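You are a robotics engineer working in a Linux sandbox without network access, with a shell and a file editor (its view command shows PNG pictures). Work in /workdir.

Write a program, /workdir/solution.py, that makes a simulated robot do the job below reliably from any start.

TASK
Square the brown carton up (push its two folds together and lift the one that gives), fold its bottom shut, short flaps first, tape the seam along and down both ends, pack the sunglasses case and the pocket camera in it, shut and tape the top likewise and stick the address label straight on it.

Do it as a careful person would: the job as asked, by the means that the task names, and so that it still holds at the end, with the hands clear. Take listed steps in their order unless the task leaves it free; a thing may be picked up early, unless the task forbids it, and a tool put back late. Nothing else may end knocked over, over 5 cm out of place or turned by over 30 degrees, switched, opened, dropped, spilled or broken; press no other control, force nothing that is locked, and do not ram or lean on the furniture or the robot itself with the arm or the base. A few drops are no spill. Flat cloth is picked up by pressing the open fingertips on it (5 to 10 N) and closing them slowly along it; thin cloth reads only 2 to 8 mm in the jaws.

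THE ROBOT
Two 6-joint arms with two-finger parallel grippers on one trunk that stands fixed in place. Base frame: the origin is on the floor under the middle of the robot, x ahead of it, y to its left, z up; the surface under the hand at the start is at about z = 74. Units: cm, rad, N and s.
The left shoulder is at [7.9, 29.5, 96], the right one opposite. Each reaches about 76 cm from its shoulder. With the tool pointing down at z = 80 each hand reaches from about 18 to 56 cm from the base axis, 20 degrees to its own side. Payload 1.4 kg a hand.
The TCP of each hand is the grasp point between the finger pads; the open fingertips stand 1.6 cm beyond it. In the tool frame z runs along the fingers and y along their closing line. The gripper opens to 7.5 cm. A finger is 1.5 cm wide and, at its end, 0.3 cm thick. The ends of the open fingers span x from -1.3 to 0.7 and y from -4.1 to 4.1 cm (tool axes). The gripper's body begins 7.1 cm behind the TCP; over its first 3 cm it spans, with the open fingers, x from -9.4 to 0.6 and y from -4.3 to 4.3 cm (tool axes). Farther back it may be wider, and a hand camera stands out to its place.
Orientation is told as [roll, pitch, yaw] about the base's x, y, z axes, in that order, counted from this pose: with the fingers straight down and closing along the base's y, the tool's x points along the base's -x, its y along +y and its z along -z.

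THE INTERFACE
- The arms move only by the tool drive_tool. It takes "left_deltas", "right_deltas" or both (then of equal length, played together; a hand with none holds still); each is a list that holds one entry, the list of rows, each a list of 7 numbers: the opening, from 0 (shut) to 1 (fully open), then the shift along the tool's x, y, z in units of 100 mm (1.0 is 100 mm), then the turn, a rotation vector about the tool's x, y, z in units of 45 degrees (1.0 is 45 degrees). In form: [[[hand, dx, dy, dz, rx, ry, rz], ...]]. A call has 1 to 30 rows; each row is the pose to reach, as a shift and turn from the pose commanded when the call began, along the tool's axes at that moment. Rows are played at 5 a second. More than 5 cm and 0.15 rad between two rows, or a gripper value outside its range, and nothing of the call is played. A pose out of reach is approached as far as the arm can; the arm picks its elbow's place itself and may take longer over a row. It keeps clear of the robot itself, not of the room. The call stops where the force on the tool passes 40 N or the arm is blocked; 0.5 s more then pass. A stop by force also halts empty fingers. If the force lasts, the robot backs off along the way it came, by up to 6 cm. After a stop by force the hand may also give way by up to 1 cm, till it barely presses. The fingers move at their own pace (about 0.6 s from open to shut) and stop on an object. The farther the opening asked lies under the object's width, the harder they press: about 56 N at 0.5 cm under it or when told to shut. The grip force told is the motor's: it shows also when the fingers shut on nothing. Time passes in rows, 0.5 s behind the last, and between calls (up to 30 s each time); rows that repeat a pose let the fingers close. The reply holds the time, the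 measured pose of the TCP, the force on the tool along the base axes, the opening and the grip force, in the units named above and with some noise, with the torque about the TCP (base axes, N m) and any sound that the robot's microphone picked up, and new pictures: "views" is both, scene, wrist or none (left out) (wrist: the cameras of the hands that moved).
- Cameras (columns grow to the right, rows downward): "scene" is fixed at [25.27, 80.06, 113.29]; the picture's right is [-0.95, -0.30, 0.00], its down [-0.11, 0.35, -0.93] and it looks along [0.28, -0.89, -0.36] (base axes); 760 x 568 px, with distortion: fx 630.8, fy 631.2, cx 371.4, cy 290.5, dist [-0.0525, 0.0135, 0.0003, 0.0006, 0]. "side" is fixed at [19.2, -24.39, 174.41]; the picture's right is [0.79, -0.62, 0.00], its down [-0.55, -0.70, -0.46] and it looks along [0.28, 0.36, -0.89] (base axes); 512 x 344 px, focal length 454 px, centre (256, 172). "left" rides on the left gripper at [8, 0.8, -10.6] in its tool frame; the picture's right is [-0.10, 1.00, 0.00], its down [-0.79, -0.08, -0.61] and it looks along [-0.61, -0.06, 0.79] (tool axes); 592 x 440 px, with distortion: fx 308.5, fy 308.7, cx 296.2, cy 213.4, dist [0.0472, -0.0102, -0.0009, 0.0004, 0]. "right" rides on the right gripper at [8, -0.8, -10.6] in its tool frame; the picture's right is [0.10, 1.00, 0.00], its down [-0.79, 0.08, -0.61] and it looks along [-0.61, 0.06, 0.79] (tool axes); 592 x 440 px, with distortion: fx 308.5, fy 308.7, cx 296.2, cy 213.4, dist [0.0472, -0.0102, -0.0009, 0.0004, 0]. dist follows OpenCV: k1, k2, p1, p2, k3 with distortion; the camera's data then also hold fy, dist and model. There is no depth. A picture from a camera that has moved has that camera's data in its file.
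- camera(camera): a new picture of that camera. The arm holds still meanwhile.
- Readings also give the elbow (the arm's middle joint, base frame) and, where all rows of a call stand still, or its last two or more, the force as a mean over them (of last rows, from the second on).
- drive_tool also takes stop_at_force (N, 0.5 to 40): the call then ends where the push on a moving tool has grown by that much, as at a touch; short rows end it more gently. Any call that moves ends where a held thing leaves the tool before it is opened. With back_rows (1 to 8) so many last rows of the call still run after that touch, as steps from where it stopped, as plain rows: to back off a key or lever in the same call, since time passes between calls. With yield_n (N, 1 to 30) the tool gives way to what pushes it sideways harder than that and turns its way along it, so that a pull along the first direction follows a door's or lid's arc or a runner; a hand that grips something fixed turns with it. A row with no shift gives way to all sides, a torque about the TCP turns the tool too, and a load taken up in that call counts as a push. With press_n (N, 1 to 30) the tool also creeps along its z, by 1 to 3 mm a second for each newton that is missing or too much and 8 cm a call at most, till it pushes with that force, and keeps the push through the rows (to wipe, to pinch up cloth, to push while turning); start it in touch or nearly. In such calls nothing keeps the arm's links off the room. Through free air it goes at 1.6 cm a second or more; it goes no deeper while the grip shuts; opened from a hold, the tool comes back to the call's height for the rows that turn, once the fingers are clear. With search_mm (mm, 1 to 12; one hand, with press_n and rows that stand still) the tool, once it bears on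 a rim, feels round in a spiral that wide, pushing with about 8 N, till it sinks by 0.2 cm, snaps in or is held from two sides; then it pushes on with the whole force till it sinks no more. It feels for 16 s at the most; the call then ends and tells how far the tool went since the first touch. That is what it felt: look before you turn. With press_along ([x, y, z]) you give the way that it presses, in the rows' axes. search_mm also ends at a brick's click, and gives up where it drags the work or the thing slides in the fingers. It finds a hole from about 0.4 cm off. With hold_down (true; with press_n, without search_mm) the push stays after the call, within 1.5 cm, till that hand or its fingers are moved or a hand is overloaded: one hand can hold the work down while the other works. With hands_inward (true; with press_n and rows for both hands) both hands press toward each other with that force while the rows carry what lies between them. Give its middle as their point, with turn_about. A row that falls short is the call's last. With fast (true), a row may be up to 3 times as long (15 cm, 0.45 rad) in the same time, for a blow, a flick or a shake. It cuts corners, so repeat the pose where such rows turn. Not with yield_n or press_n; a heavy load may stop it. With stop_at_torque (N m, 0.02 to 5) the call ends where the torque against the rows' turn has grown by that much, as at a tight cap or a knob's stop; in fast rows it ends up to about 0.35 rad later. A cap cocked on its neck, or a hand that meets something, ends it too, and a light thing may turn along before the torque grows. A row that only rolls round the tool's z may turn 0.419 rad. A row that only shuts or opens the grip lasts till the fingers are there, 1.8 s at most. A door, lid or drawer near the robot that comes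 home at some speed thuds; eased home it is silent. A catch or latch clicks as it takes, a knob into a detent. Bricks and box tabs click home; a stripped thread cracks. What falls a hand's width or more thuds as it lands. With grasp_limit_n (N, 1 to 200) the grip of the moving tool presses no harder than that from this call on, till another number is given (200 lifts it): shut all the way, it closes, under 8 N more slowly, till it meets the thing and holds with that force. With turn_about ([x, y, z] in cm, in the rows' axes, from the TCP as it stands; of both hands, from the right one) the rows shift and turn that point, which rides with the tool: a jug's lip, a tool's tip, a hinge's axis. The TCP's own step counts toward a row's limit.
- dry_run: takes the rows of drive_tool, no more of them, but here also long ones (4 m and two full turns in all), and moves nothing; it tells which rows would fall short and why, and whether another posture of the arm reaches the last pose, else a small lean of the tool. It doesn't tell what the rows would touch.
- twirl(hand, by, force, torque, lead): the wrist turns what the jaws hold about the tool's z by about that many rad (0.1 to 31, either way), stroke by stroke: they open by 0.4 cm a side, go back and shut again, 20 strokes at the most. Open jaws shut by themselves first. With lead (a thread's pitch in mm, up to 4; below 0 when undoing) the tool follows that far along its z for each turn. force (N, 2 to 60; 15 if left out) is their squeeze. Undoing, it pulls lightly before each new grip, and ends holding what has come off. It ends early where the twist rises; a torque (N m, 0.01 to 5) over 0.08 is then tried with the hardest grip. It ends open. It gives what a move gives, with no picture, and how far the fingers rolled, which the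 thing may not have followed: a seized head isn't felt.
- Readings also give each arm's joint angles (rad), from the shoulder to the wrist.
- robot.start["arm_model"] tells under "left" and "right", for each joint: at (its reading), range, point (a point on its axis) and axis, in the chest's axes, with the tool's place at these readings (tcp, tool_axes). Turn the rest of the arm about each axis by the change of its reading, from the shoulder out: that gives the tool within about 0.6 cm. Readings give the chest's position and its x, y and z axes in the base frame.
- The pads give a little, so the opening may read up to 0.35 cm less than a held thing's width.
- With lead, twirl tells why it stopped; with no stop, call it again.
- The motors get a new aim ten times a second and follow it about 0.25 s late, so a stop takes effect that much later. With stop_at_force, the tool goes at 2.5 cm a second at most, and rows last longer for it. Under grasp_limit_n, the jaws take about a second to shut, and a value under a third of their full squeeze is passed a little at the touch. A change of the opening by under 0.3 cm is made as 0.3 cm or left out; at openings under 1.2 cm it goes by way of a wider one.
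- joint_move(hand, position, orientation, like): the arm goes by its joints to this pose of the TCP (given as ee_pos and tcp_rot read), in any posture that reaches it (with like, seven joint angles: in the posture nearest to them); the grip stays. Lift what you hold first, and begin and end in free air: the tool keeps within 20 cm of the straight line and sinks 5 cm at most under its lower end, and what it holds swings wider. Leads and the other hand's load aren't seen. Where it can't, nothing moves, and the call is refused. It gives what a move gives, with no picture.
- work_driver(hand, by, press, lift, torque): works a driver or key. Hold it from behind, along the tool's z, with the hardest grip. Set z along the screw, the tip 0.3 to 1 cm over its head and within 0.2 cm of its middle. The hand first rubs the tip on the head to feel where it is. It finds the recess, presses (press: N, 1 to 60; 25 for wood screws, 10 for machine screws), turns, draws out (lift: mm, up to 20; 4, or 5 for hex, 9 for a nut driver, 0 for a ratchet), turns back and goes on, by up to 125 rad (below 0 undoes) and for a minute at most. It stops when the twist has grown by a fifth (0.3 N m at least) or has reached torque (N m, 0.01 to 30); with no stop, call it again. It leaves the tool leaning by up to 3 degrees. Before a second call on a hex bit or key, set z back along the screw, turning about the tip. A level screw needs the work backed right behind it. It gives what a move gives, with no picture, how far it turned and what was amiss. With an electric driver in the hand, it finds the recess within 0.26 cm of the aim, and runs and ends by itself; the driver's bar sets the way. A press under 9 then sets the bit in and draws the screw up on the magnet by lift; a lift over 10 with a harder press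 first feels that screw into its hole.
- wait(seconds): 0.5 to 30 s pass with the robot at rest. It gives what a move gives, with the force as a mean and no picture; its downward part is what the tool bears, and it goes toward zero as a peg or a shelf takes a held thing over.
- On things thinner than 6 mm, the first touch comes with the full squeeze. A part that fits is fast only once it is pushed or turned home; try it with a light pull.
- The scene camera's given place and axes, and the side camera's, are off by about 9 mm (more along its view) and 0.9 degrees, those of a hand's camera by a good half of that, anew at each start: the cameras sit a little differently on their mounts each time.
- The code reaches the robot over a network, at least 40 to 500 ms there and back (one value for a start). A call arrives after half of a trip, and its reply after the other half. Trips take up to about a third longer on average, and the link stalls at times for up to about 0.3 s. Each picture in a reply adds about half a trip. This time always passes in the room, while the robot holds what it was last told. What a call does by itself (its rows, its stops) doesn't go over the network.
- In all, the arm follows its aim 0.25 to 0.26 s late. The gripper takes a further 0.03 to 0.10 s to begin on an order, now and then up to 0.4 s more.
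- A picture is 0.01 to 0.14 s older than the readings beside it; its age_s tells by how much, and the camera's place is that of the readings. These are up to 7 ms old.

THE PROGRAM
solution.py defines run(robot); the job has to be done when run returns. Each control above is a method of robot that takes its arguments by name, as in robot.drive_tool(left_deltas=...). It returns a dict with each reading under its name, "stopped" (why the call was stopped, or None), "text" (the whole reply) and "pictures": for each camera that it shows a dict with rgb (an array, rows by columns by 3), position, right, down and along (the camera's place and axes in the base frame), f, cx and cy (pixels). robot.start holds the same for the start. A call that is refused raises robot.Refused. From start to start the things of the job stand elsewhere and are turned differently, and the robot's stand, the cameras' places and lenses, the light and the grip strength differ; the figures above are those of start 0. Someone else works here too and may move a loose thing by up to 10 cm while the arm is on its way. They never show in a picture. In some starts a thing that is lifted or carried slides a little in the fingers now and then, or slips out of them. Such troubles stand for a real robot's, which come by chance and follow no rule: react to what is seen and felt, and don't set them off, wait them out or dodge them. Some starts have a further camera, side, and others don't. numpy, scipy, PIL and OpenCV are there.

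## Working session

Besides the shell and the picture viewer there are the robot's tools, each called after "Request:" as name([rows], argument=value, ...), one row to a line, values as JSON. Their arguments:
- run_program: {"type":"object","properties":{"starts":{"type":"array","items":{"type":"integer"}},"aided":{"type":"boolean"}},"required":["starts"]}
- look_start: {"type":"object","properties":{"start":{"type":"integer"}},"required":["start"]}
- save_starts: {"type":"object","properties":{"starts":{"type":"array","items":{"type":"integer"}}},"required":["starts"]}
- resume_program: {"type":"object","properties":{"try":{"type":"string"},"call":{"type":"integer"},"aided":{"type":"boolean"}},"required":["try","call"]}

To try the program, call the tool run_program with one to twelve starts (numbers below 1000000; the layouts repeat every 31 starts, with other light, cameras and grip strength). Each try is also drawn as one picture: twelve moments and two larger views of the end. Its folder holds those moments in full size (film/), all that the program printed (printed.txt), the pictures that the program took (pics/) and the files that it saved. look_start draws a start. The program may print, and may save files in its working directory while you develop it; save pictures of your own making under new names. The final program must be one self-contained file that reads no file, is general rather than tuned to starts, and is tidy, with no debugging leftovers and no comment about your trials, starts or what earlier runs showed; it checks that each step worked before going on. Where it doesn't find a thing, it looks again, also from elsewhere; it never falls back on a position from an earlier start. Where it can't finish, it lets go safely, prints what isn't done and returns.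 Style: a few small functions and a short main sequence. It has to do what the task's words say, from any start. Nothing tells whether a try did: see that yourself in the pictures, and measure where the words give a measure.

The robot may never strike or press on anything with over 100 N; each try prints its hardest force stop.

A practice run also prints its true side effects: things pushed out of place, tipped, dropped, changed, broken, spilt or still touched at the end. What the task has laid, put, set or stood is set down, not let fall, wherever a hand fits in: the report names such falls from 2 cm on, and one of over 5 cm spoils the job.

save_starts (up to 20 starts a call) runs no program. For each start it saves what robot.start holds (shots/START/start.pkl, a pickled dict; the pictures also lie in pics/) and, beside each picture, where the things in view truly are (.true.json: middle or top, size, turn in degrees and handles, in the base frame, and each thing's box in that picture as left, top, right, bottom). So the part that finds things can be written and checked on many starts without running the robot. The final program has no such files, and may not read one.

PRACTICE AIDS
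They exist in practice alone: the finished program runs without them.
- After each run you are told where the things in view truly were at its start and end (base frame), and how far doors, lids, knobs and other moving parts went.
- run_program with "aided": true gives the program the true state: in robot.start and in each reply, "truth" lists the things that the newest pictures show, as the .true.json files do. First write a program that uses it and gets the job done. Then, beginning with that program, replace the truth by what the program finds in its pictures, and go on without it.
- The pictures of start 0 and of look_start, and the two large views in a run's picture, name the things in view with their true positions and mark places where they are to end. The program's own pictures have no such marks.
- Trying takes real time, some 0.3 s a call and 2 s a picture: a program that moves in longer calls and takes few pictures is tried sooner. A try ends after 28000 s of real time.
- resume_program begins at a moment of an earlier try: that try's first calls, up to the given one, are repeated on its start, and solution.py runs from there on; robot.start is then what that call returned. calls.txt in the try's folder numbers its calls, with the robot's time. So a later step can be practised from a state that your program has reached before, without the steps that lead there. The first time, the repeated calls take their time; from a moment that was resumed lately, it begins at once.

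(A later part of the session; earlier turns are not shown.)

```bash
cd /workdir && cat src/a_core.py src/c_steps.py
```

```text
"""Make up the brown carton, pack it, tape it shut and label it.

Units are cm, degrees and N, in the robot's base frame.
"""
import contextlib
import functools
import itertools
import re
from typing import NamedTuple

import cv2
import numpy as np
from scipy.ndimage import map_coordinates
from scipy.spatial.transform import Rotation

X, Y, Z = np.eye(3)
ZERO = np.zeros(3)
TABLE = 74.0


class Trouble(Exception):
    """A step did not work."""


def expect(condition, complaint):
    if not condition and not MOCK:
        raise Trouble(complaint)


# ---------------------------------------------------------------- geometry

def vec(*parts):
    return np.array(parts, float)


def norm(v):
    return float(np.linalg.norm(v))


def unit(v):
    return np.asarray(v, float) / norm(v)


def cosd(angle):
    return np.cos(np.radians(angle))


def sind(angle):
    return np.sin(np.radians(angle))


def wrap(angle, period=360):
    return (angle + period / 2) % period - period / 2


def heading(v):
    return float(np.degrees(np.arctan2(v[1], v[0])))


def turn(axis, angle):
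    x, y, z = axis
    K = np.array([[0, -z, y], [z, 0, -x], [-y, x, 0]])
    return np.eye(3) + sind(angle) * K + (1 - cosd(angle)) * K @ K


def rotvec(R):
    return Rotation.from_matrix(R).as_rotvec()


def matrix(rotation_vector):
    return Rotation.from_rotvec(rotation_vector).as_matrix()


class Frame(NamedTuple):
    """Where a thing is: a point of it and its axes."""
    p: np.ndarray
    R: np.ndarray

    def at(self, x=0.0, y=0.0, z=0.0):
        return self.p + self.R @ vec(x, y, z)

    def local(self, points):
        return (points - self.p) @ self.R

    def moved(self, x=0.0, y=0.0, z=0.0):
        return Frame(self.at(x, y, z), self.R)

    def turned(self, angle):
        return Frame(self.p, turn(Z, angle) @ self.R)

    def child(self, inner):
        """A frame that is given in this one's axes."""
        return Frame(self.at(*inner.p), self.R @ inner.R)

    def inverse(self):
        return Frame(-self.p @ self.R, self.R.T)

    def near(self, other, distance, angle):
        return norm((self.p - other.p)[:2]) < distance and abs(wrap(self.yaw - other.yaw)) < angle

    @property
    def yaw(self):
        return heading(self.R[:, 0])


def level(x, y, z, yaw):
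    return Frame(vec(x, y, z), turn(Z, yaw))


def nudge(numbers):
    """A frame from a shift and a rotation vector."""
    return Frame(numbers[:3], matrix(np.radians(numbers[3:])))


def camera_frame(picture):
    return Frame(vec(*picture["position"]), matrix(rotvec(np.column_stack([picture[axis] for axis in ("right", "down", "along")]))))


# ---------------------------------------------------------------- the arms

DOWN = np.diag([-1.0, 1.0, -1.0])
FINGERTIP, WRIST = vec(0, 0, 1.6), vec(-4.4, 0, -16.6)
UPPER_ARM, FOREARM, WRIST_LINK = 26.4, 25.23, 7.4
JOINT_LOW, JOINT_HIGH = vec(-140, -88, -20, -74.2, -88, -118), vec(140, 118, 161, 101.8, 88, 118)
JOINT_STIFFNESS = vec(140, 140, 140, 17.5, 17.5, 17.5)    # N cm per degree
ERROR_SPREAD = vec(0.6, 0.4, 0.5, 2, 1.2, 3, *[0.6] * 3, *[0.35] * 6)    # joint offsets, the arm's shift, the camera's shift and turn
WIDE = 7.5
DECK = (level(0, 0, 77, 0), vec(16, 60, 10))    # what the arms stand on
SHOULDERS = [(level(6, y, 100, 0), vec(6, 6, 14)) for y in (-30, 30)]


class Way(NamedTuple):
    """A pose for a hand's working point, with the jaws' opening and the force to push with."""
    p: np.ndarray
    R: np.ndarray
    grip: float = None
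    push: np.ndarray = ZERO

    def shifted(self, by):
        return self._replace(p=self.p + by)

    def jaws(self, grip):
        return self._replace(grip=grip)

    def pushing(self, push):
        return self._replace(push=push)


def tool(azimuth, lean, roll=0.0):
    """Tool axes with the fingers leaning from straight down to point toward an azimuth."""
    return turn(Z, azimuth) @ turn(Y, -lean) @ turn(Z, roll) @ DOWN


def shoulder(side):
    return vec(6, 30 * side, 96)


def arm_joints(side, tcp, R):
    """Joint angles for a pose, and by about how many degrees it lies within the arm's range."""
    wrist = tcp + R @ WRIST - shoulder(side)
    swing = heading(wrist)
    M = turn(Z, -swing) @ R @ DOWN
    pitch, roll = heading((M[2, 2], M[0, 2])), heading((M[1, 1], M[1, 0]))
    lean = -np.degrees(np.arcsin(np.clip(M[1, 2], -1, 1)))
    out, up = norm(wrist[:2]) - 2 + WRIST_LINK * sind(pitch), wrist[2] + WRIST_LINK * cosd(pitch)
    span = np.hypot(out, up)
    elbow = np.degrees(np.arccos(np.clip((span ** 2 - UPPER_ARM ** 2 - FOREARM ** 2) / (2 * UPPER_ARM * FOREARM), -1, 1)))
    lift = heading((up, out)) - heading((UPPER_ARM + FOREARM * cosd(elbow), FOREARM * sind(elbow)))
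    q = vec(swing, lift, elbow, pitch + 180 - lift - elbow, lean, roll)
    return q, min((q - JOINT_LOW).min(), (JOINT_HIGH - q).min(), 4 * (UPPER_ARM + FOREARM - span))


def arm_chain(side, q):
    """The pose for joint angles, with a point on each joint's axis and the axes."""
    A = turn(Z, q[0])
    points = [shoulder(side), shoulder(side) + 2 * A[:, 0]]
    for length, slope in zip((UPPER_ARM, FOREARM, WRIST_LINK), np.cumsum(q[1:4])):
        points.append(points[-1] + length * A @ turn(Y, slope)[:, 2])
    B = A @ turn(Y, q[1:4].sum() - 180)
    C = B @ turn(X, q[4])
    R = C @ turn(Z, q[5]) @ DOWN
    axes = [Z, A[:, 1], A[:, 1], A[:, 1], B[:, 0], C[:, 2]]
    return points[-1] - R @ WRIST, R, np.array(points + points[-1:]), np.array(axes)


def beads(start, end, radius, count):
    return np.column_stack([np.linspace(start, end, count), np.full(count, radius)])


def hand_beads(side, opening):
    """Balls (x, y, z, radius in tool axes) that fill the gripper, its camera and the wrist."""
    parts = [beads((-4.4, 0, -10), (-4.4, 0, -19), 3.0, 4), beads((1, 0, -10), (8, 0, -11), 1.0, 4),
             [(8.4, 0.8 * side, -11.2, 1.8)], beads((-8, 0, -7.2), (-0.8, 0, -7.2), 1.4, 4)]
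    for s in (-1, 1):
        plate, finger = s * max(3.1, opening / 2 + 1.3), s * (opening / 2 + 0.2)
        parts += [beads((-8, plate, -7.2), (-0.8, plate, -7.2), 1.4, 4),
                  beads((-0.3, finger, 0), (-0.5, finger + 0.5 * s, -5), 0.6, 4), [(0, finger, 1.3, 0.2)],
                  beads((-1.9, finger, 0), (-8.4, finger + 0.5 * s, -5.5), 0.6, 6)]
    return np.vstack(parts)


def clearance(balls, blocks):
    """The least distance from balls to blocks, each a frame and its half sizes."""
    least = np.inf
    for frame, half in blocks:
        d = np.abs(frame.local(balls[:, :3])) - half
        least = min(least, (np.linalg.norm(d.clip(0), axis=1) + d.max(1).clip(None, 0) - balls[:, 3]).min())
    return least


def gap_between(balls, others):
    return (np.linalg.norm(balls[:, None, :3] - others[:, :3], axis=2) - balls[:, 3:] - others[:, 3]).min()


class Hand:
    """One arm: what it reads, what it was last told, and the point of it that does the work."""

    def __init__(self, rig, name, side):
        self.rig, self.name, self.side = rig, name, side
        self.point, self.load, self.load_at = FINGERTIP, 0.0, ZERO
        self.way, self.aside = Way(ZERO, DOWN, WIDE), False
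        self.errors = np.zeros(len(ERROR_SPREAD))
        self.grey = None    # the table as the hand's camera shows it
        self.read(rig.robot.start)
        self.mount = self.reading.inverse().child(camera_frame(rig.robot.start["pictures"][name]))
        self.resync()

    @property
    def other(self):
        return self.rig.hands[self.side > 0]

    def read(self, reply):
        self.reading = Frame(vec(*reply[self.name + "_ee_pos"]), Rotation.from_euler("xyz", reply[self.name + "_tcp_rot"]).as_matrix() @ DOWN)
        self.tcp, self.R = self.bent(self.reading, self.errors[:6], self.errors[6:9])
        self.opening = reply[self.name + "_gripper_width"]

    def bent(self, pose, angles, shift):
        """A pose of the tool after each joint has turned a little and the whole arm has shifted."""
        q = arm_joints(self.side, *pose)[0]
        (p0, R0), (p1, R1) = arm_chain(self.side, q)[:2], arm_chain(self.side, q + angles)[:2]
        return Frame(pose.p + p1 - p0 + shift, R1 @ R0.T @ pose.R)

    def camera(self, reading, errors):
        """Where the hand's camera truly is at a reading of the tool."""
        return self.bent(reading, errors[:6], errors[6:9]).child(self.mount).child(nudge(errors[9:]))

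    def look(self):
        return View(self, self.rig.call("camera", camera=self.name)["pictures"][self.name])

    @property
    def p(self):
        return self.tcp + self.R @ self.point

    def resync(self):
        """After a stop the robot counts from where the hand is."""
        self.sent, self.bias = self.reading, ZERO
        self.way = Way(self.p, self.R, self.way.grip)

    def work_with(self, point=FINGERTIP, load=0.0, load_at=ZERO):
        """From now on ways are for this point (tool axes), and the arm bears this load."""
        self.way = self.way.shifted(self.way.R @ (point - self.point))
        self.point, self.load, self.load_at = point, load, load_at

    def joints(self, way):
        return arm_joints(self.side, way.p - way.R @ self.point, way.R)

    def balls(self, way):
        """Balls that fill the hand at a way, and the wrist's motor that stands out behind it."""
        balls = hand_beads(self.side, way.grip or 0.0)
        _, _, points, axes = arm_chain(self.side, self.joints(way)[0])
        return np.vstack([np.column_stack([(balls[:, :3] - self.point) @ way.R.T + way.p, balls[:, 3]]),
                          beads(points[4] + 3 * axes[4], points[4] + 7.6 * axes[4], 2.9, 3)])

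    def ease(self, ways, blocks=()):
        """1 if the ways are well in reach and clear of the blocks, under 0 if they are not at all."""
        return min(1.0, *(min(self.joints(w)[1] / 10, clearance(self.balls(w), blocks)) for w in ways))

    def command(self, way):
        """The pose to ask for, so that the soft joints come to rest at the way and push as it says."""
        tcp, R, points, axes = arm_chain(self.side, self.joints(way)[0])
        torque = np.cross(axes, tcp + R @ self.point - points) @ way.push
        torque += np.cross(axes, tcp + R @ self.load_at - points) @ Z * self.load
        return self.bent(Frame(way.p - way.R @ self.point, way.R), torque / JOINT_STIFFNESS - self.errors[:6], self.bias - self.errors[6:9])

    def between(self, a, b, share, by_joints):
        if by_joints:
            tcp, R = arm_chain(self.side, (1 - share) * self.joints(a)[0] + share * self.joints(b)[0])[:2]
            return Way(tcp + R @ self.point, R, b.grip)
        R = a.R @ matrix(share * rotvec(a.R.T @ b.R))
        return Way(a.p + share * (b.p - a.p), R, b.grip, a.push + share * (b.push - a.push))

    def rows_needed(self, a, b, step, by_joints):
        poses = [self.command(self.between(a, b, share, by_joints)) for share in np.linspace(0, 1, 5)]
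        rates = [max(norm(p - p0) / step, norm(rotvec(R0.T @ R)) / 0.13) for (p0, R0), (p, R) in zip(poses, poses[1:])]
        return max(1, int(np.ceil(4 * max(rates))))

    def send(self, poses):
        """The poses as rows, which count from the pose that was sent last."""
        (p0, R0), self.sent = self.sent, poses[-1][:2]
        return [[[float(grip / WIDE), *(R0.T @ (p - p0) / 10).tolist(), *(rotvec(R0.T @ R) * 4 / np.pi).tolist()] for p, R, grip in poses]]

    def miss(self, firmly=False):
        """By how much the hand is off its way. Unless firmly, the direction it pushes in is left out."""
        miss = self.way.p - self.p
        return miss if firmly or not self.way.push.any() else miss - miss @ unit(self.way.push) * unit(self.way.push)

    def move(self, *ways, **options):
        return self.rig.move({self: list(ways)}, **options)

    def settle(self, way, **options):
        return self.rig.settle({self: way}, **options)

    def set_jaws(self, grip, **options):
        return self.move(self.way.jaws(grip), hold=2, **options)

    def holds(self, width, within):
        return abs(self.opening - width) < within

    def back_off(self, by):
        """Stop pushing, without dragging along what the hand touches, and move away."""
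        self.bias, here = ZERO, Way(self.p, self.way.R)
        self.move(here, here, here.shifted(by), step=2)


class Rig:
    """Both arms, moved along ways."""

    def __init__(self, robot):
        self.robot, self.heard, self.moves = robot, "", 0
        self.left, self.right = self.hands = Hand(self, "left", 1), Hand(self, "right", -1)

    def call(self, name, **arguments):
        try:
            reply = getattr(self.robot, name)(**arguments)
        except self.robot.Refused as refusal:
            raise Trouble(str(refusal)) from refusal
        self.heard += f" {reply.get('heard') or ''}"
        if "left_ee_pos" in reply:
            for hand in self.hands:
                hand.read(reply)
        return reply

    def has_heard(self, sound):
        """Whether there was such a sound since this was last asked."""
        heard, self.heard = self.heard, ""
        return sound in heard

    def move(self, plans, step=3.5, hold=0, steer=0.0, firmly=False, by_joints=False, **options):
        """Play each hand's ways together. With steer, that share of the miss is made up for from then on."""
        plans = {hand: [ways] if isinstance(ways, Way) else ways for hand, ways in plans.items()}
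        rows = {hand: [] for hand in plans}
        for k in range(max(map(len, plans.values()))):
            goals = {hand: ways[min(k, len(ways) - 1)] for hand, ways in plans.items()}
            goals = {hand: way.jaws(hand.way.grip) if way.grip is None else way for hand, way in goals.items()}
            count = max(hand.rows_needed(hand.way, goal, step, by_joints) for hand, goal in goals.items())
            for hand, goal in goals.items():
                rows[hand] += [hand.between(hand.way, goal, (i + 1) / count, by_joints) for i in range(count)]
                hand.way = goal
        went = self.play({hand: ways + ways[-1:] * hold for hand, ways in rows.items()}, options)
        for hand in plans:
            hand.bias = np.clip(hand.bias + steer * hand.miss(firmly), -3, 3)
        return went

    def play(self, rows, options):
        """Tells whether all rows were in reach."""
        rows = {hand: self.within_limits(hand, ways) for hand, ways in rows.items()}
        length, self.moves = max(map(len, rows.values())), self.moves + 1
        for first in range(0, length, 30):
            parts = {hand: (poses + poses[-1:] * length)[first:min(first + 30, length)] for hand, poses in rows.items()}
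            reply = self.call("drive_tool", **{hand.name + "_deltas": hand.send(part) for hand, part in parts.items()}, **options)
            fell_short = re.search(r"out of reach.*?row (\d+)", reply["text"])
            for hand, part in parts.items():
                if reply["stopped"] or fell_short:
                    hand.resync()
                if fell_short and not reply["stopped"]:
< truncated lines 376-565 >
...fold.p) - norm(left.p - right.p)
    for angle, newtons, least, most in [(0, 9, -1, 2.5), (10, 14, -1, 3), (10, force, -1, 4), (20, force, -1, 4), (28, 19, -1, 4), (40, 11, 1.5, 4), (52, 7, 2, 7)]:
        nearer = push(angle, newtons)
        if nearer < least and not MOCK:
            push(10, 3)
        if not least < nearer < most and not MOCK:
            break


def foot_way(job, tube, lean):
    """The left fingertips at the foot of the left wall, leaning away from it, and how easily they get there."""
    def ease(way):
        return job.rig.left.ease([way, way.shifted(lean / 25 * tube.R[:, 1])], job.blocks())
    way, = easiest([(Way(tube.at(0, LONG / 2 + 0.4, 0.4), tube.R @ turn(Y, -out) @ turn(X, -lean) @ DOWN, 0),) for out in (10, 0, 20)], ease)
    return way, ease(way)


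def corner_way(tube, angle, spread=4.5):
    """The right jaws astride the opened carton's upper right edge."""
    lean = np.interp(angle, (20, 60), (19, 31))
    corner = vec(0, -LONG / 2 - BOARD - SHORT * cosd(angle), 2 * BOARD + SHORT * sind(angle))
    lower_tip = corner + spread * sind(lean) * vec(0, np.tan(np.radians(min(lean, 90 - angle))), -1)
    return Way(tube.at(*lower_tip + spread / 2 * turn(X, lean) @ Y), tube.R @ turn(Y, -12) @ turn(X, lean) @ DOWN, spread)


def crease_walls(job):
    """Slide the opened carton away from the tape gun and bend its walls past square, so that they spring back to it."""
    rig, left, right, tube = job.rig, job.rig.left, job.rig.right, job.carton
    across, sliding_at = tube.R[:, 1], max(55, job.opened + 8)

    def ease(slide):
        return min(foot_way(job, tube.moved(y=-slide), 48)[1], right.ease([corner_way(tube.moved(y=-slide), angle) for angle in (90, 110, 135)]))

    def squeeze(angle, slide, lean):
        foot, corner = foot_way(job, tube.moved(y=-slide), lean)[0], corner_way(tube.moved(y=-slide), angle)
        diagonal = tube.R @ vec(0, LONG + SHORT * cosd(angle), -SHORT * sind(angle))
        push = diagonal * min(5 + 3 * (angle - job.opened), 50) / (LONG * SHORT * sind(angle))
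        return {left: foot.pushing(-push * (1, 1, 0)), right: corner.pushing(push)}
    slide, = easiest([(slide,) for slide in range(13)], ease)
    lean = 19 if slide else 48
    start = {hand: way.pushing(ZERO).shifted(1.5 * hand.side * across) for hand, way in squeeze(job.opened, 0, lean).items()}
    approach(job, {hand: way.shifted(3 * Z) for hand, way in start.items()}, 96)
    rig.move({left: start[left], right: start[right].shifted(0.5 * Z)}, step=1)
    steps = [(angle, 0, lean) for angle in np.arange(job.opened, sliding_at, 10)] + [(sliding_at, slide * k / 3, lean) for k in (1, 2, 3)]
    for step in steps + [(angle, slide, 48) for angle in np.linspace(sliding_at, 104, 6)]:
        rig.settle(squeeze(*step), within=0.8, tries=2, firmly=True, step=1)
        job.note("crease", *step)
    job.carton, left.bias, right.bias = tube.moved(y=-slide), ZERO, ZERO
    right.move(right.way.pushing(2 * across - 12 * Z), hold=1)
    job.note("steep")
    left.move(above(left, foot_way(job, job.carton, 25)[0].shifted(10 * across), TABLE + 15))
    job.note("left gone")
    right.move(*(corner_way(job.carton, angle).pushing(-10 * Z) for angle in (120, 137)), step=0.7)
    rig.call("wait", seconds=20)
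    job.note("pressed")
    right.move(*(corner_way(job.carton, angle).pushing(-force * Z) for angle, force in ((115, 3), (95, 0))), step=1)
    job.note("released")


def square_up(job):
    angles = (2, 14, 28, 42, 58, 74, 90)
    job.find_lying(angles)
    for force in (23, 25, 27, 29, 30, 30):
        if job.opened > 8:
            crease_walls(job)
        else:
            make_room(job)
            if ways := meet_folds(job):
                open_fold(job, *ways, force)
        job.rig.move({hand: hand.way.pushing(ZERO).shifted(4 * Z + hand.side * job.carton.R[:, 1]) for hand in job.rig.hands}, step=1)
        withdraw(job, *job.rig.hands)
        job.opened = 90
        job.find_lying(angles)
        if job.opened > 80:
            return
    raise Trouble("the carton did not open")


def flap_grip(spot, lean, along=0.0, tilt=90.0):
    """The far long flap of an upright carton (tilt 90), or the upper one of a lying carton (0), in the jaws."""
    R = spot.R @ turn(Y, tilt - 90)
    return Way(spot.p + R @ vec(SHORT / 2 + BOARD / 2, along, HIGH / 2 + FLAP - 3), R @ tool(90, lean))


def stand_up(job, spot, foot):
    """Take the lying carton by its upper flap and stand it on a spot. foot: its lower end's length."""
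    hand, tube = job.rig.right, job.find_lying([job.opened], foot)
    middle = tube.moved(0, -SHORT * cosd(job.opened), SHORT * (sind(job.opened) - 0.5) + BOARD)

    def path(lean, along, first):
        ways = [flap_grip(middle, lean, along, 0)._replace(R=flap_grip(middle, lean, along, first).R)]
        for tilt in np.linspace(first, 90, 5):
            share = (tilt - first) / (90 - first)
            x, y, _ = middle.p + share * (spot.p - middle.p)
            z = TABLE + (HIGH / 2 + foot) * sind(tilt) + (SHORT / 2 + BOARD) * cosd(tilt) + 2 * min(1, 4 * share)
            ways.append(flap_grip(level(x, y, z, tube.yaw + share * (spot.yaw - tube.yaw)), lean, along, tilt))
        ways[1] = ways[1]._replace(p=ways[0].p + 3.5 * Z)
        return [ways[0].shifted(-5 * ways[0].R[:, 2])] + ways
    options = [(lean, along, first) for first in (15, 25, 35) for lean in (40, 30, 50, 60) for along in (0, -3, 3)]
    before, start, lifted, *ways = path(*easiest(options, lambda *option: hand.ease(path(*option), [DECK])))
    approach(job, {hand: before.jaws(5.5)})
    hand.move(start, step=2, hold=1)
    job.note("at flap")
    hand.move(start.jaws(1.8), lifted.jaws(0), step=1, hold=3, grasp_limit_n=25)
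    job.note("pinched")
    expect(hand.holds(BOARD, 0.25), "the flap is not in the jaws")
    hand.move(*ways, step=2.5, hold=1, steer=0.8)
    job.note("upright")
    hand.move(ways[-1].shifted(-2.3 * Z), step=1, hold=1)
    hand.set_jaws(3)
    hand.move(hand.way.shifted(-5 * hand.way.R[:, 2]))
    withdraw(job, hand)
    job.carton = spot.moved(z=foot + HIGH)
    job.find_upright()


def bend_short_flap(job, end):
    """Pinch a short flap and bend it in between the long ones, which keeps the carton square."""
    box = job.find_upright()

    def way(angle, reach, lean, out):
        hinge = box.at(0, end * LONG / 2)
        return Way(hinge + box.R @ turn(X, end * angle) @ vec(-1.5, 0, reach), box.R @ turn(X, end * lean) @ tool(0, out))

    def path(out):
        bends = [(angle, 4.5, angle) for angle in (27, 39, 50, 62, 35)]
        return [way(*place, out) for place in ((0, 10, 22), (0, 4.5, 15), (12, 4.5, 15), *bends, (33, 11, 33))]
    options = [(hand, out) for out in (28, 20, 36, 10) for hand in job.rig.hands[::-end]]
    hand, out = easiest(options, lambda hand, out: hand.ease(path(out), job.blocks()))
    over, down, pinch, *bend, back, free = path(out)
    approach(job, {hand: over.jaws(4.5)})
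    hand.move(down, step=2, hold=1)
    hand.move(pinch.jaws(0), hold=3, grasp_limit_n=20)
    job.note("pinched", hand.name, out)
    expect(hand.holds(0.5, 0.4), "the flap is not in the jaws")
    hand.move(*bend, hold=1)
    job.note("bent")
    hand.move(back)
    hand.set_jaws(3)
    hand.move(free)
    withdraw(job, hand)
    job.flaps[int(end < 0)] = 28


def on_flap(hinge, inward, angle, reach, force, gap=0.6):
    """The point on the outer face of a flap that is folded by an angle, and a push against it there."""
    along, outward = cosd(angle) * Z + sind(angle) * inward, sind(angle) * Z - cosd(angle) * inward
    return hinge + reach * along + gap * outward, -force * outward


def fold_short_flaps(job):
    job.find_upright()
    for end, angle in zip((1, -1), job.flaps):
        if angle < 15:
            bend_short_flap(job, end)
    rig, box = job.rig, job.find_upright()

    def ways(angle, reach, force, gap=0.6, lean=None):
        plans = {}
        for hand in rig.hands:
            p, push = on_flap(box.at(0, hand.side * LONG / 2), -hand.side * box.R[:, 1], angle, reach, force, gap)
            plans[hand] = Way(p, box.R @ tool(-90 * hand.side, lean or 48 - angle / 10), 4.5, push)
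        return plans
    approach(job, ways(10, 5.5, 0, 3.5))
    for angle in range(20, 131, 10):
        rig.move(ways(angle, np.interp(angle, (40, 100), (5.5, 4.8)), np.interp(angle, (25, 60, 130), (0, 2.5, 3.5))), step=1, steer=0.5, firmly=True)
        job.note("flaps")
    rig.move(ways(140, 4.8, 6), step=1)
    rig.call("wait", seconds=30)
    job.note("pressed")
    for plans in (ways(100, 4.8, 0, lean=34), ways(45, 4.8, 0, 2, 34), ways(10, 9, 0, 2, 34)):
        rig.move(plans, step=1.5)
    withdraw(job, *rig.hands)
    job.flaps[:2] = 86
    job.find_upright()
    expect(job.flaps[:2].min() > 70, "the short flaps did not stay down")


def drag_to(job, spot, near_enough=1.5):
    """Slide the open carton to a spot by one of its long flaps."""
    hand, box = job.rig.right, job.find_upright()
    goal = spot.moved(z=box.p[2] - TABLE)
    if box.near(goal, near_enough, 7):
        return

    def path(back, lean):
        start, end = (flap_grip(frame.moved(-back, 0, -HIGH / 2), lean, -2) for frame in (box, goal))
        return [start.shifted(5 * Z), start, end.shifted(0.2 * Z), end.shifted(5 * Z)]
    options = itertools.product((0, SHORT + BOARD), (35, 45, 55, 25, 15))
    over, start, end, free = path(*easiest(options, lambda *option: hand.ease(path(*option), [DECK])))
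    approach(job, {hand: over.jaws(5)})
    hand.move(start, step=2, hold=1)
    hand.set_jaws(0, grasp_limit_n=20)
    expect(hand.holds(0.5, 0.4), "the flap is not in the jaws")
    hand.move(end, step=2, hold=1)
    hand.set_jaws(3.5)
    hand.move(free)
    withdraw(job, hand)
    job.carton = goal
    expect(job.find_upright().near(goal, 3, 10), "the carton did not get to its place")


def look_along_seam(job):
    """From the seam's line, the right hand sees best where it runs and how the long flaps stand. Tells the view."""
    hand, box = job.rig.right, job.carton
    hand.aside = False
    job.rig.travel({hand: above(hand, Way(box.at(0, -12, 16), box.R @ tool(90, 30), WIDE), 0)})
    views = take_views(job.rig, [hand])
    shapes = [(0, 88, 88, *angles) for angles in itertools.product((10, 32, 53, 72, 90), repeat=2)]
    box, shape, share = locate(carton_parts, box, views, 4, (-8, -4, 0, 4, 8), shapes, CARTON_SLACK)
    job.seen("seam", box, shape, share, views, carton_parts)
    expect(share > 0.55, "the carton is not where it stood")
    job.carton, job.flaps[2:] = box, shape[3:]
    return views[0]


def fold_long_flaps(job):
    rig, box = job.rig, job.find_upright()
    axes = {rig.left: box.R @ tool(0, 50), rig.right: box.R @ tool(125, 50, -20)}

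    def ways(angle, reach, force, gap=0.6):
        plans = {}
        for hand in rig.hands:
            hinge = box.at(-hand.side * SHORT / 2, hand.side * np.interp(angle, (68, 92), (0, 1.5)), BOARD / 2)
            p, push = on_flap(hinge, hand.side * box.R[:, 0], angle, reach, force, gap)
            plans[hand] = Way(p, axes[hand], 0, push)
        return plans
    approach(job, ways(0, 5.5, 0, 3.5))
    for angle in range(0, 85, 7):
        rig.settle(ways(angle, 5.5, 0.28 * min(angle, 11 + 0.28 * angle)), within=0.3, tries=4, firmly=True, step=1)
        job.note("flaps", angle, rig.left.bias, rig.right.bias)
    rig.move(ways(92, 5.5, 11), step=1)
    rig.call("wait", seconds=30)
    job.note("pressed")
    for plans in (ways(70, 5.5, 2), ways(50, 6, 0, 1), ways(40, 8, 0, 3)):
        rig.move(plans, step=1.5)
    withdraw(job, *rig.hands)
    job.flaps[2:] = 53
    job.find_upright()
    look_along_seam(job)
    expect(job.flaps[2:].min() > 36, "the long flaps sprang open again")


def on_short_wall(hand, middle, R, force=0.0, gap=0.0):
    inward = -hand.side * middle.R[:, 1]
    return Way(middle.p - (LONG / 2 + BOARD + gap) * inward, R, 0, force * inward)


def carry_between(job, places, axes, force):
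    """Clamp the carton's short walls between two fingertips and take the point midway through the places."""
    rig, gap = job.rig, 0.0

    def held(k, **options):
        return {hand: on_short_wall(hand, places[k], axes[hand][k], **options) for hand in rig.hands}
    approach(job, held(0, gap=2.8))
    for _ in range(2):
        rig.move(held(0, force=force, gap=gap), step=1, hold=2)
        gap += (norm(rig.left.p - rig.right.p) - norm(rig.left.way.p - rig.right.way.p)) / 2
        job.note("held", gap)
    expect(abs(gap - 0.4) < 1.2, "the carton is not between the fingertips")
    for k in range(1, len(places)):
        rig.move(held(k, force=force, gap=gap), step=1.2, hold=1, steer=0.4)
        job.note("carried")
    rig.move(held(-1, gap=2.8), step=1)
    withdraw(job, *rig.hands)


def turn_back(job):
    """Slide the shut carton round until it faces the robot again."""
    start, end = job.find_upright().moved(z=-HIGH / 2), job.spot.at(4, 2)
    places = [level(*(start.p + share * (end - start.p))[:2], start.p[2], (1 - share) * start.yaw) for share in np.linspace(0, 1, 5)]

    def ease(hand, R):
        return min(hand.ease([on_short_wall(hand, place, R, gap=gap) for gap in (1.5, 2.8)], [(place, CARTON), DECK]) for place in places[::4])
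    axes = {hand: [max((tool(-azimuth * hand.side, lean, roll) for azimuth in (60, 75, 90, 105) for lean in (35, 45, 55) for roll in range(-90, 91, 30)),
                       key=lambda R: ease(hand, R))] * len(places) for hand in job.rig.hands}
    carry_between(job, places, axes, 3)
    job.carton = places[-1].moved(z=HIGH / 2)
    expect(job.find_upright().near(places[-1], 5, 12), "the carton did not turn")


def lay_on_side(job):
    """Lift the carton by its near side, so that it swings over, and lay it down with its open end toward the robot."""
    start, hands = job.find_upright().moved(-4.5, 0, -HIGH / 2 - 1), job.rig.hands
    shares, heights = (0, 0.2, 0.45, 0.75, 1, 1, 1), TABLE + vec(start.p[2] - TABLE, 13.5, 16, 18, 18.5, 14.5, 11.6)

    def plan(dx, dy):
        end = job.spot.at(dx, dy)
        places = [level(*(start.p + share * (end - start.p))[:2], z, (1 - share) * start.yaw) for share, z in zip(shares, heights)]

        def rolled(hand, lean):
            return [turn(Y, 60 * share - lean) @ turn(X, -45 * hand.side) @ DOWN for share in shares]

        def ease(hand, axes):
            return hand.ease([on_short_wall(hand, place, R, gap=2.8) for place, R in zip(places, axes)], job.blocks() + [DECK])
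        axes = {hand: easiest([(rolled(hand, lean),) for lean in (50, 60, 40, 68)], lambda axes: ease(hand, axes))[0] for hand in hands}
        return places, axes, min(ease(hand, axes[hand]) for hand in hands)
    places, axes, _ = easiest((plan(dx, dy) for dy in (3, 0, 7, 11) for dx in (7, 4, 1)), lambda places, axes, ease: ease)
    carry_between(job, places, axes, 7)
    job.carton, job.flaps = level(*(places[-1].p + X)[:2], TABLE, 0), np.zeros(4)
    job.find_lying([90], 0.5)
```

```bash
cd /workdir && sed -n 372,430p src/a_core.py && sed -n 1,140p src/c_steps.py
```

```text
            for hand, part in parts.items():
                if reply["stopped"] or fell_short:
                    hand.resync()
                if fell_short and not reply["stopped"]:
                    hand.sent = part[int(fell_short[1]) - 1][:2]
            expect(not reply["stopped"], reply["stopped"])
            if fell_short:
                return False
        return True

    @staticmethod
    def within_limits(hand, ways):
        """The poses to send for these ways, with more put in where a step would be too long."""
        poses, (p0, R0) = [], hand.sent
        for way in ways:
            p, R = hand.command(way)
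            swing = rotvec(R0.T @ R)
            count = int(max(norm(p - p0) / 4.8, norm(swing) / 0.145)) + 1
            poses += [(p0 + (p - p0) * i / count, R0 @ matrix(swing * i / count), way.grip) for i in range(1, count + 1)]
            p0, R0 = p, R
        return poses

    def settle(self, goals, within=0.2, tries=3, firmly=False, **options):
        """Go to the ways and correct until the readings agree with them."""
        for _ in range(tries):
            if not self.move(goals, hold=1, steer=0.8, firmly=firmly, **options):
                return False
            if all(norm(hand.miss(firmly)) < within for hand in goals):
                break
        return True

    def travel(self, plans, must_arrive=True):
        """A long way through free air."""
        if all(norm(way.p - hand.way.p) + norm(way.R - hand.way.R) < 0.01 and way.grip == hand.way.grip for hand, way in plans.items()):
            return
        for hand in plans:
            hand.bias = ZERO
        expect(self.move(plans, by_joints=True) or not must_arrive, "an arm fell short of its way")
        for hand in plans:
            if not hand.load and (norm(hand.miss()) > 1 or norm(rotvec(hand.R.T @ hand.way.R)) > 0.05):
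                self.call("wait", seconds=1)
                hand.resync()


def easiest(options, ease):
    """The first of the options that is easy enough, or else the easiest."""
    best, best_ease = None, -np.inf
    for option in options:
        value = ease(*option)
        if value > best_ease:
            best, best_ease = option, value
        if value >= 1:
            break
    return best


# ---------------------------------------------------------------- making up the carton

def rest_way(hand, swing=-40, lean=22):
    """Where a hand waits: swung in, with its camera on the work, or swung out of the other's way."""
    azimuth = swing * hand.side
    return Way(shoulder(hand.side) + turn(Z, azimuth) @ vec(22, 0, 2 + 0.4 * lean), tool(azimuth, lean), WIDE)


def resting(hand):
    return norm(hand.way.p - rest_way(hand).p) < 1


def above(hand, way, height):
    """A way raised to a height, and leaning out or in as far as the arm's reach needs there."""
    way = way.shifted(max(0, height - way.p[2]) * Z).pushing(ZERO)
    axis = np.cross(unit((way.p - shoulder(hand.side)) * (1, 1, 0)), Z)
    options = [(way._replace(R=turn(axis, angle) @ way.R),) for angle in sorted(range(-40, 70, 5), key=abs)]
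    return easiest(options, lambda raised: hand.ease([raised]))[0]


def withdraw(job, *hands, height=103):
    job.rig.move({hand: above(hand, hand.way, height) for hand in hands})
    job.rig.travel({hand: rest_way(hand) for hand in job.rig.hands if hand in hands or hand.aside})
    for hand in job.rig.hands:
        hand.aside = False


def approach(job, goals, height=103):
    """Bring hands over their goals and down to them, a resting hand making room."""
    plans = {hand: above(hand, way, height) for hand, way in goals.items()}
    for hand in job.rig.hands:
        hand.aside = hand not in goals and (hand.aside or resting(hand))
        if hand.aside:
            plans[hand] = rest_way(hand, 15)
    job.rig.travel(plans)
    job.rig.move(goals, hold=1, steer=0.8)


def get_clear(job):
    """Take the hands off whatever they touch or pinch, and back to where they rest."""
    busy = [hand for hand in job.rig.hands if not resting(hand)]
    for hand in busy:
        hand.back_off(ZERO)
        hand.set_jaws(min(hand.opening + 2.5, WIDE))
    for hand in busy:
        if hand.p[2] < 99:
            hand.back_off(2 * Z - 2 * hand.R[:, 2])
    if busy:
        withdraw(job, *busy)


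def attempt(job, step, *arguments):
    """Do a step. Where it goes wrong, get clear and begin it anew, with a new look."""
    for tries_left in (3, 2, 1, 0):
        try:
            return step(job, *arguments)
        except Trouble as trouble:
            print(f"{step.__name__}: {trouble}")
            job.note("TROUBLE")
            for _ in range(2):
                with contextlib.suppress(Trouble):
                    get_clear(job)
            if not tries_left:
                raise


def fold_way(hand, flat, x, lean, out, inset=0.0):
    """The jaws so far open that, with the outer fingertip on the table, the inner one is level with a fold's crease."""
    fold, height = (LONG / 2, 0.42) if hand.side > 0 else (-LONG / 2 - SHORT, 0.68)
    spread = height / (sind(lean) * cosd(out))
    p = flat.at(x, fold + hand.side * (spread / 2 * cosd(lean) - inset), height / 2 + 0.15)
    return Way(p, flat.R @ turn(Y, -out) @ turn(X, -hand.side * lean) @ DOWN, spread - 0.6)


def fold_path(angle):
    """How far the right fingertip has gone with its fold when the carton is open by an angle."""
    return 13.3 * vec(0, 1 - cosd(angle), max(0, sind(angle) - 0.035))


def fold_ways(job, flat):
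    """Places on the two folds for the hands, and how easily they get there, clear of what stands beside the carton."""
    def ease(hand, way):
        high = way.shifted(flat.R @ fold_path(60)) if hand.side < 0 else way
        return hand.ease([way.shifted(0.9 * hand.side * flat.R[:, 1]), high], job.blocks())
    ways = {hand: easiest([(fold_way(hand, flat, 0, lean, 10),) for lean in ((19, 14) if hand.side > 0 else (19,))], functools.partial(ease, hand))[0]
            for hand in job.rig.hands}
    return ways, min(itertools.starmap(ease, ways.items()))


def make_room(job):
    """Slide the flat carton, if need be, to where both hands get at its folds."""
    flat = job.carton

    def ease(place):
        return min(fold_ways(job, place)[1], job.room_around(place.moved(y=-SHORT / 2), (HIGH / 2 + FLAP, (LONG + SHORT) / 2)) / 0.6,
                   (place.p[0] - job.edge - 6 - 17 * abs(sind(place.yaw))) / 2, (25 - abs(place.yaw)) / 10)

    def pressing(hand, x, out):
        return [fold_way(hand, place, x, 19, out, 5).shifted(0.7 * Z) for place in (flat, goal)]
    shifts = sorted(itertools.product(range(-14, 5, 2), range(-7, 8), (0, 0.5, 1)), key=lambda shift: norm(shift * vec(1, 1, flat.yaw / 4)))
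    goal, = easiest([(level(*flat.p + vec(dx, dy, 0), flat.yaw * (1 - share)),) for dx, dy, share in shifts], ease)
    job.note("room", ease(flat), ease(goal), goal.p - flat.p, goal.yaw - flat.yaw)
    if ease(goal) < ease(flat) + 0.4:
        return
    paths = {hand: easiest([(pressing(hand, x, out),) for x in (0, -3) for out in (10, 20, 30)], hand.ease)[0] for hand in job.rig.hands}
    approach(job, {hand: start.shifted(2.5 * Z) for hand, (start, _) in paths.items()}, 92)
    for k in (0, 1, 1):
        job.rig.move({hand: path[k].pushing(-5 * Z) for hand, path in paths.items()}, step=0.7, hold=2, steer=0.8 * k)
    job.rig.move({hand: end.shifted(2.5 * Z) for hand, (_, end) in paths.items()}, step=1.5)
    withdraw(job, *job.rig.hands)
    job.carton = goal
    job.find_lying([2])


def meet_folds(job):
    """Come down beside the folds and slide in against them. Tells the ways there, unless a finger has landed on something."""
    rig, tube = job.rig, job.carton
    across, ways = tube.R[:, 1], fold_ways(job, tube)[0]
    approach(job, {hand: way.shifted(1.1 * hand.side * across + 2.5 * Z) for hand, way in ways.items()}, 92)
    for gap, inward in ((1.1, 0), (0, 4)):
        rig.move({hand: way.shifted(gap * hand.side * across).pushing(-4 * Z - inward * hand.side * across) for hand, way in ways.items()}, step=0.5, hold=2)
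        job.note("meet")
    apart = norm(rig.left.p - rig.right.p) - norm(ways[rig.left].p - ways[rig.right].p)
    if abs(apart) < 1.5 and all(hand.p[2] < way.p[2] + 0.55 for hand, way in ways.items()):
        return [way._replace(p=hand.p) for hand, way in ways.items()]


def open_fold(job, low, fold, force):
    """Push the folds together and lift the right one. If it does not give, lower it again."""
    rig, left, right = job.rig, job.rig.left, job.rig.right

    def push(angle, newtons):
        """Tells how much nearer the fingertips are than on the flat carton."""
        top = fold.shifted(job.carton.R @ fold_path(angle))
        line = newtons * unit(top.p - low.p)
        rig.move({left: low.pushing(line * (1, 1, 0) - 4 * Z), right: top.pushing(-line)}, step=0.7, hold=1)
        job.note("push", angle, newtons, norm(low.p - fold.p) - norm(left.p - right.p))
        return norm(low.p - fold.p) - norm(left.p - right.p)
    for angle, newtons, least, most in [(0, 9, -1, 2.5), (10, 14, -1, 3), (10, force, -1, 4), (20, force, -1, 4), (28, 19, -1, 4), (40, 11, 1.5, 4), (52, 7, 2, 7)]:
```

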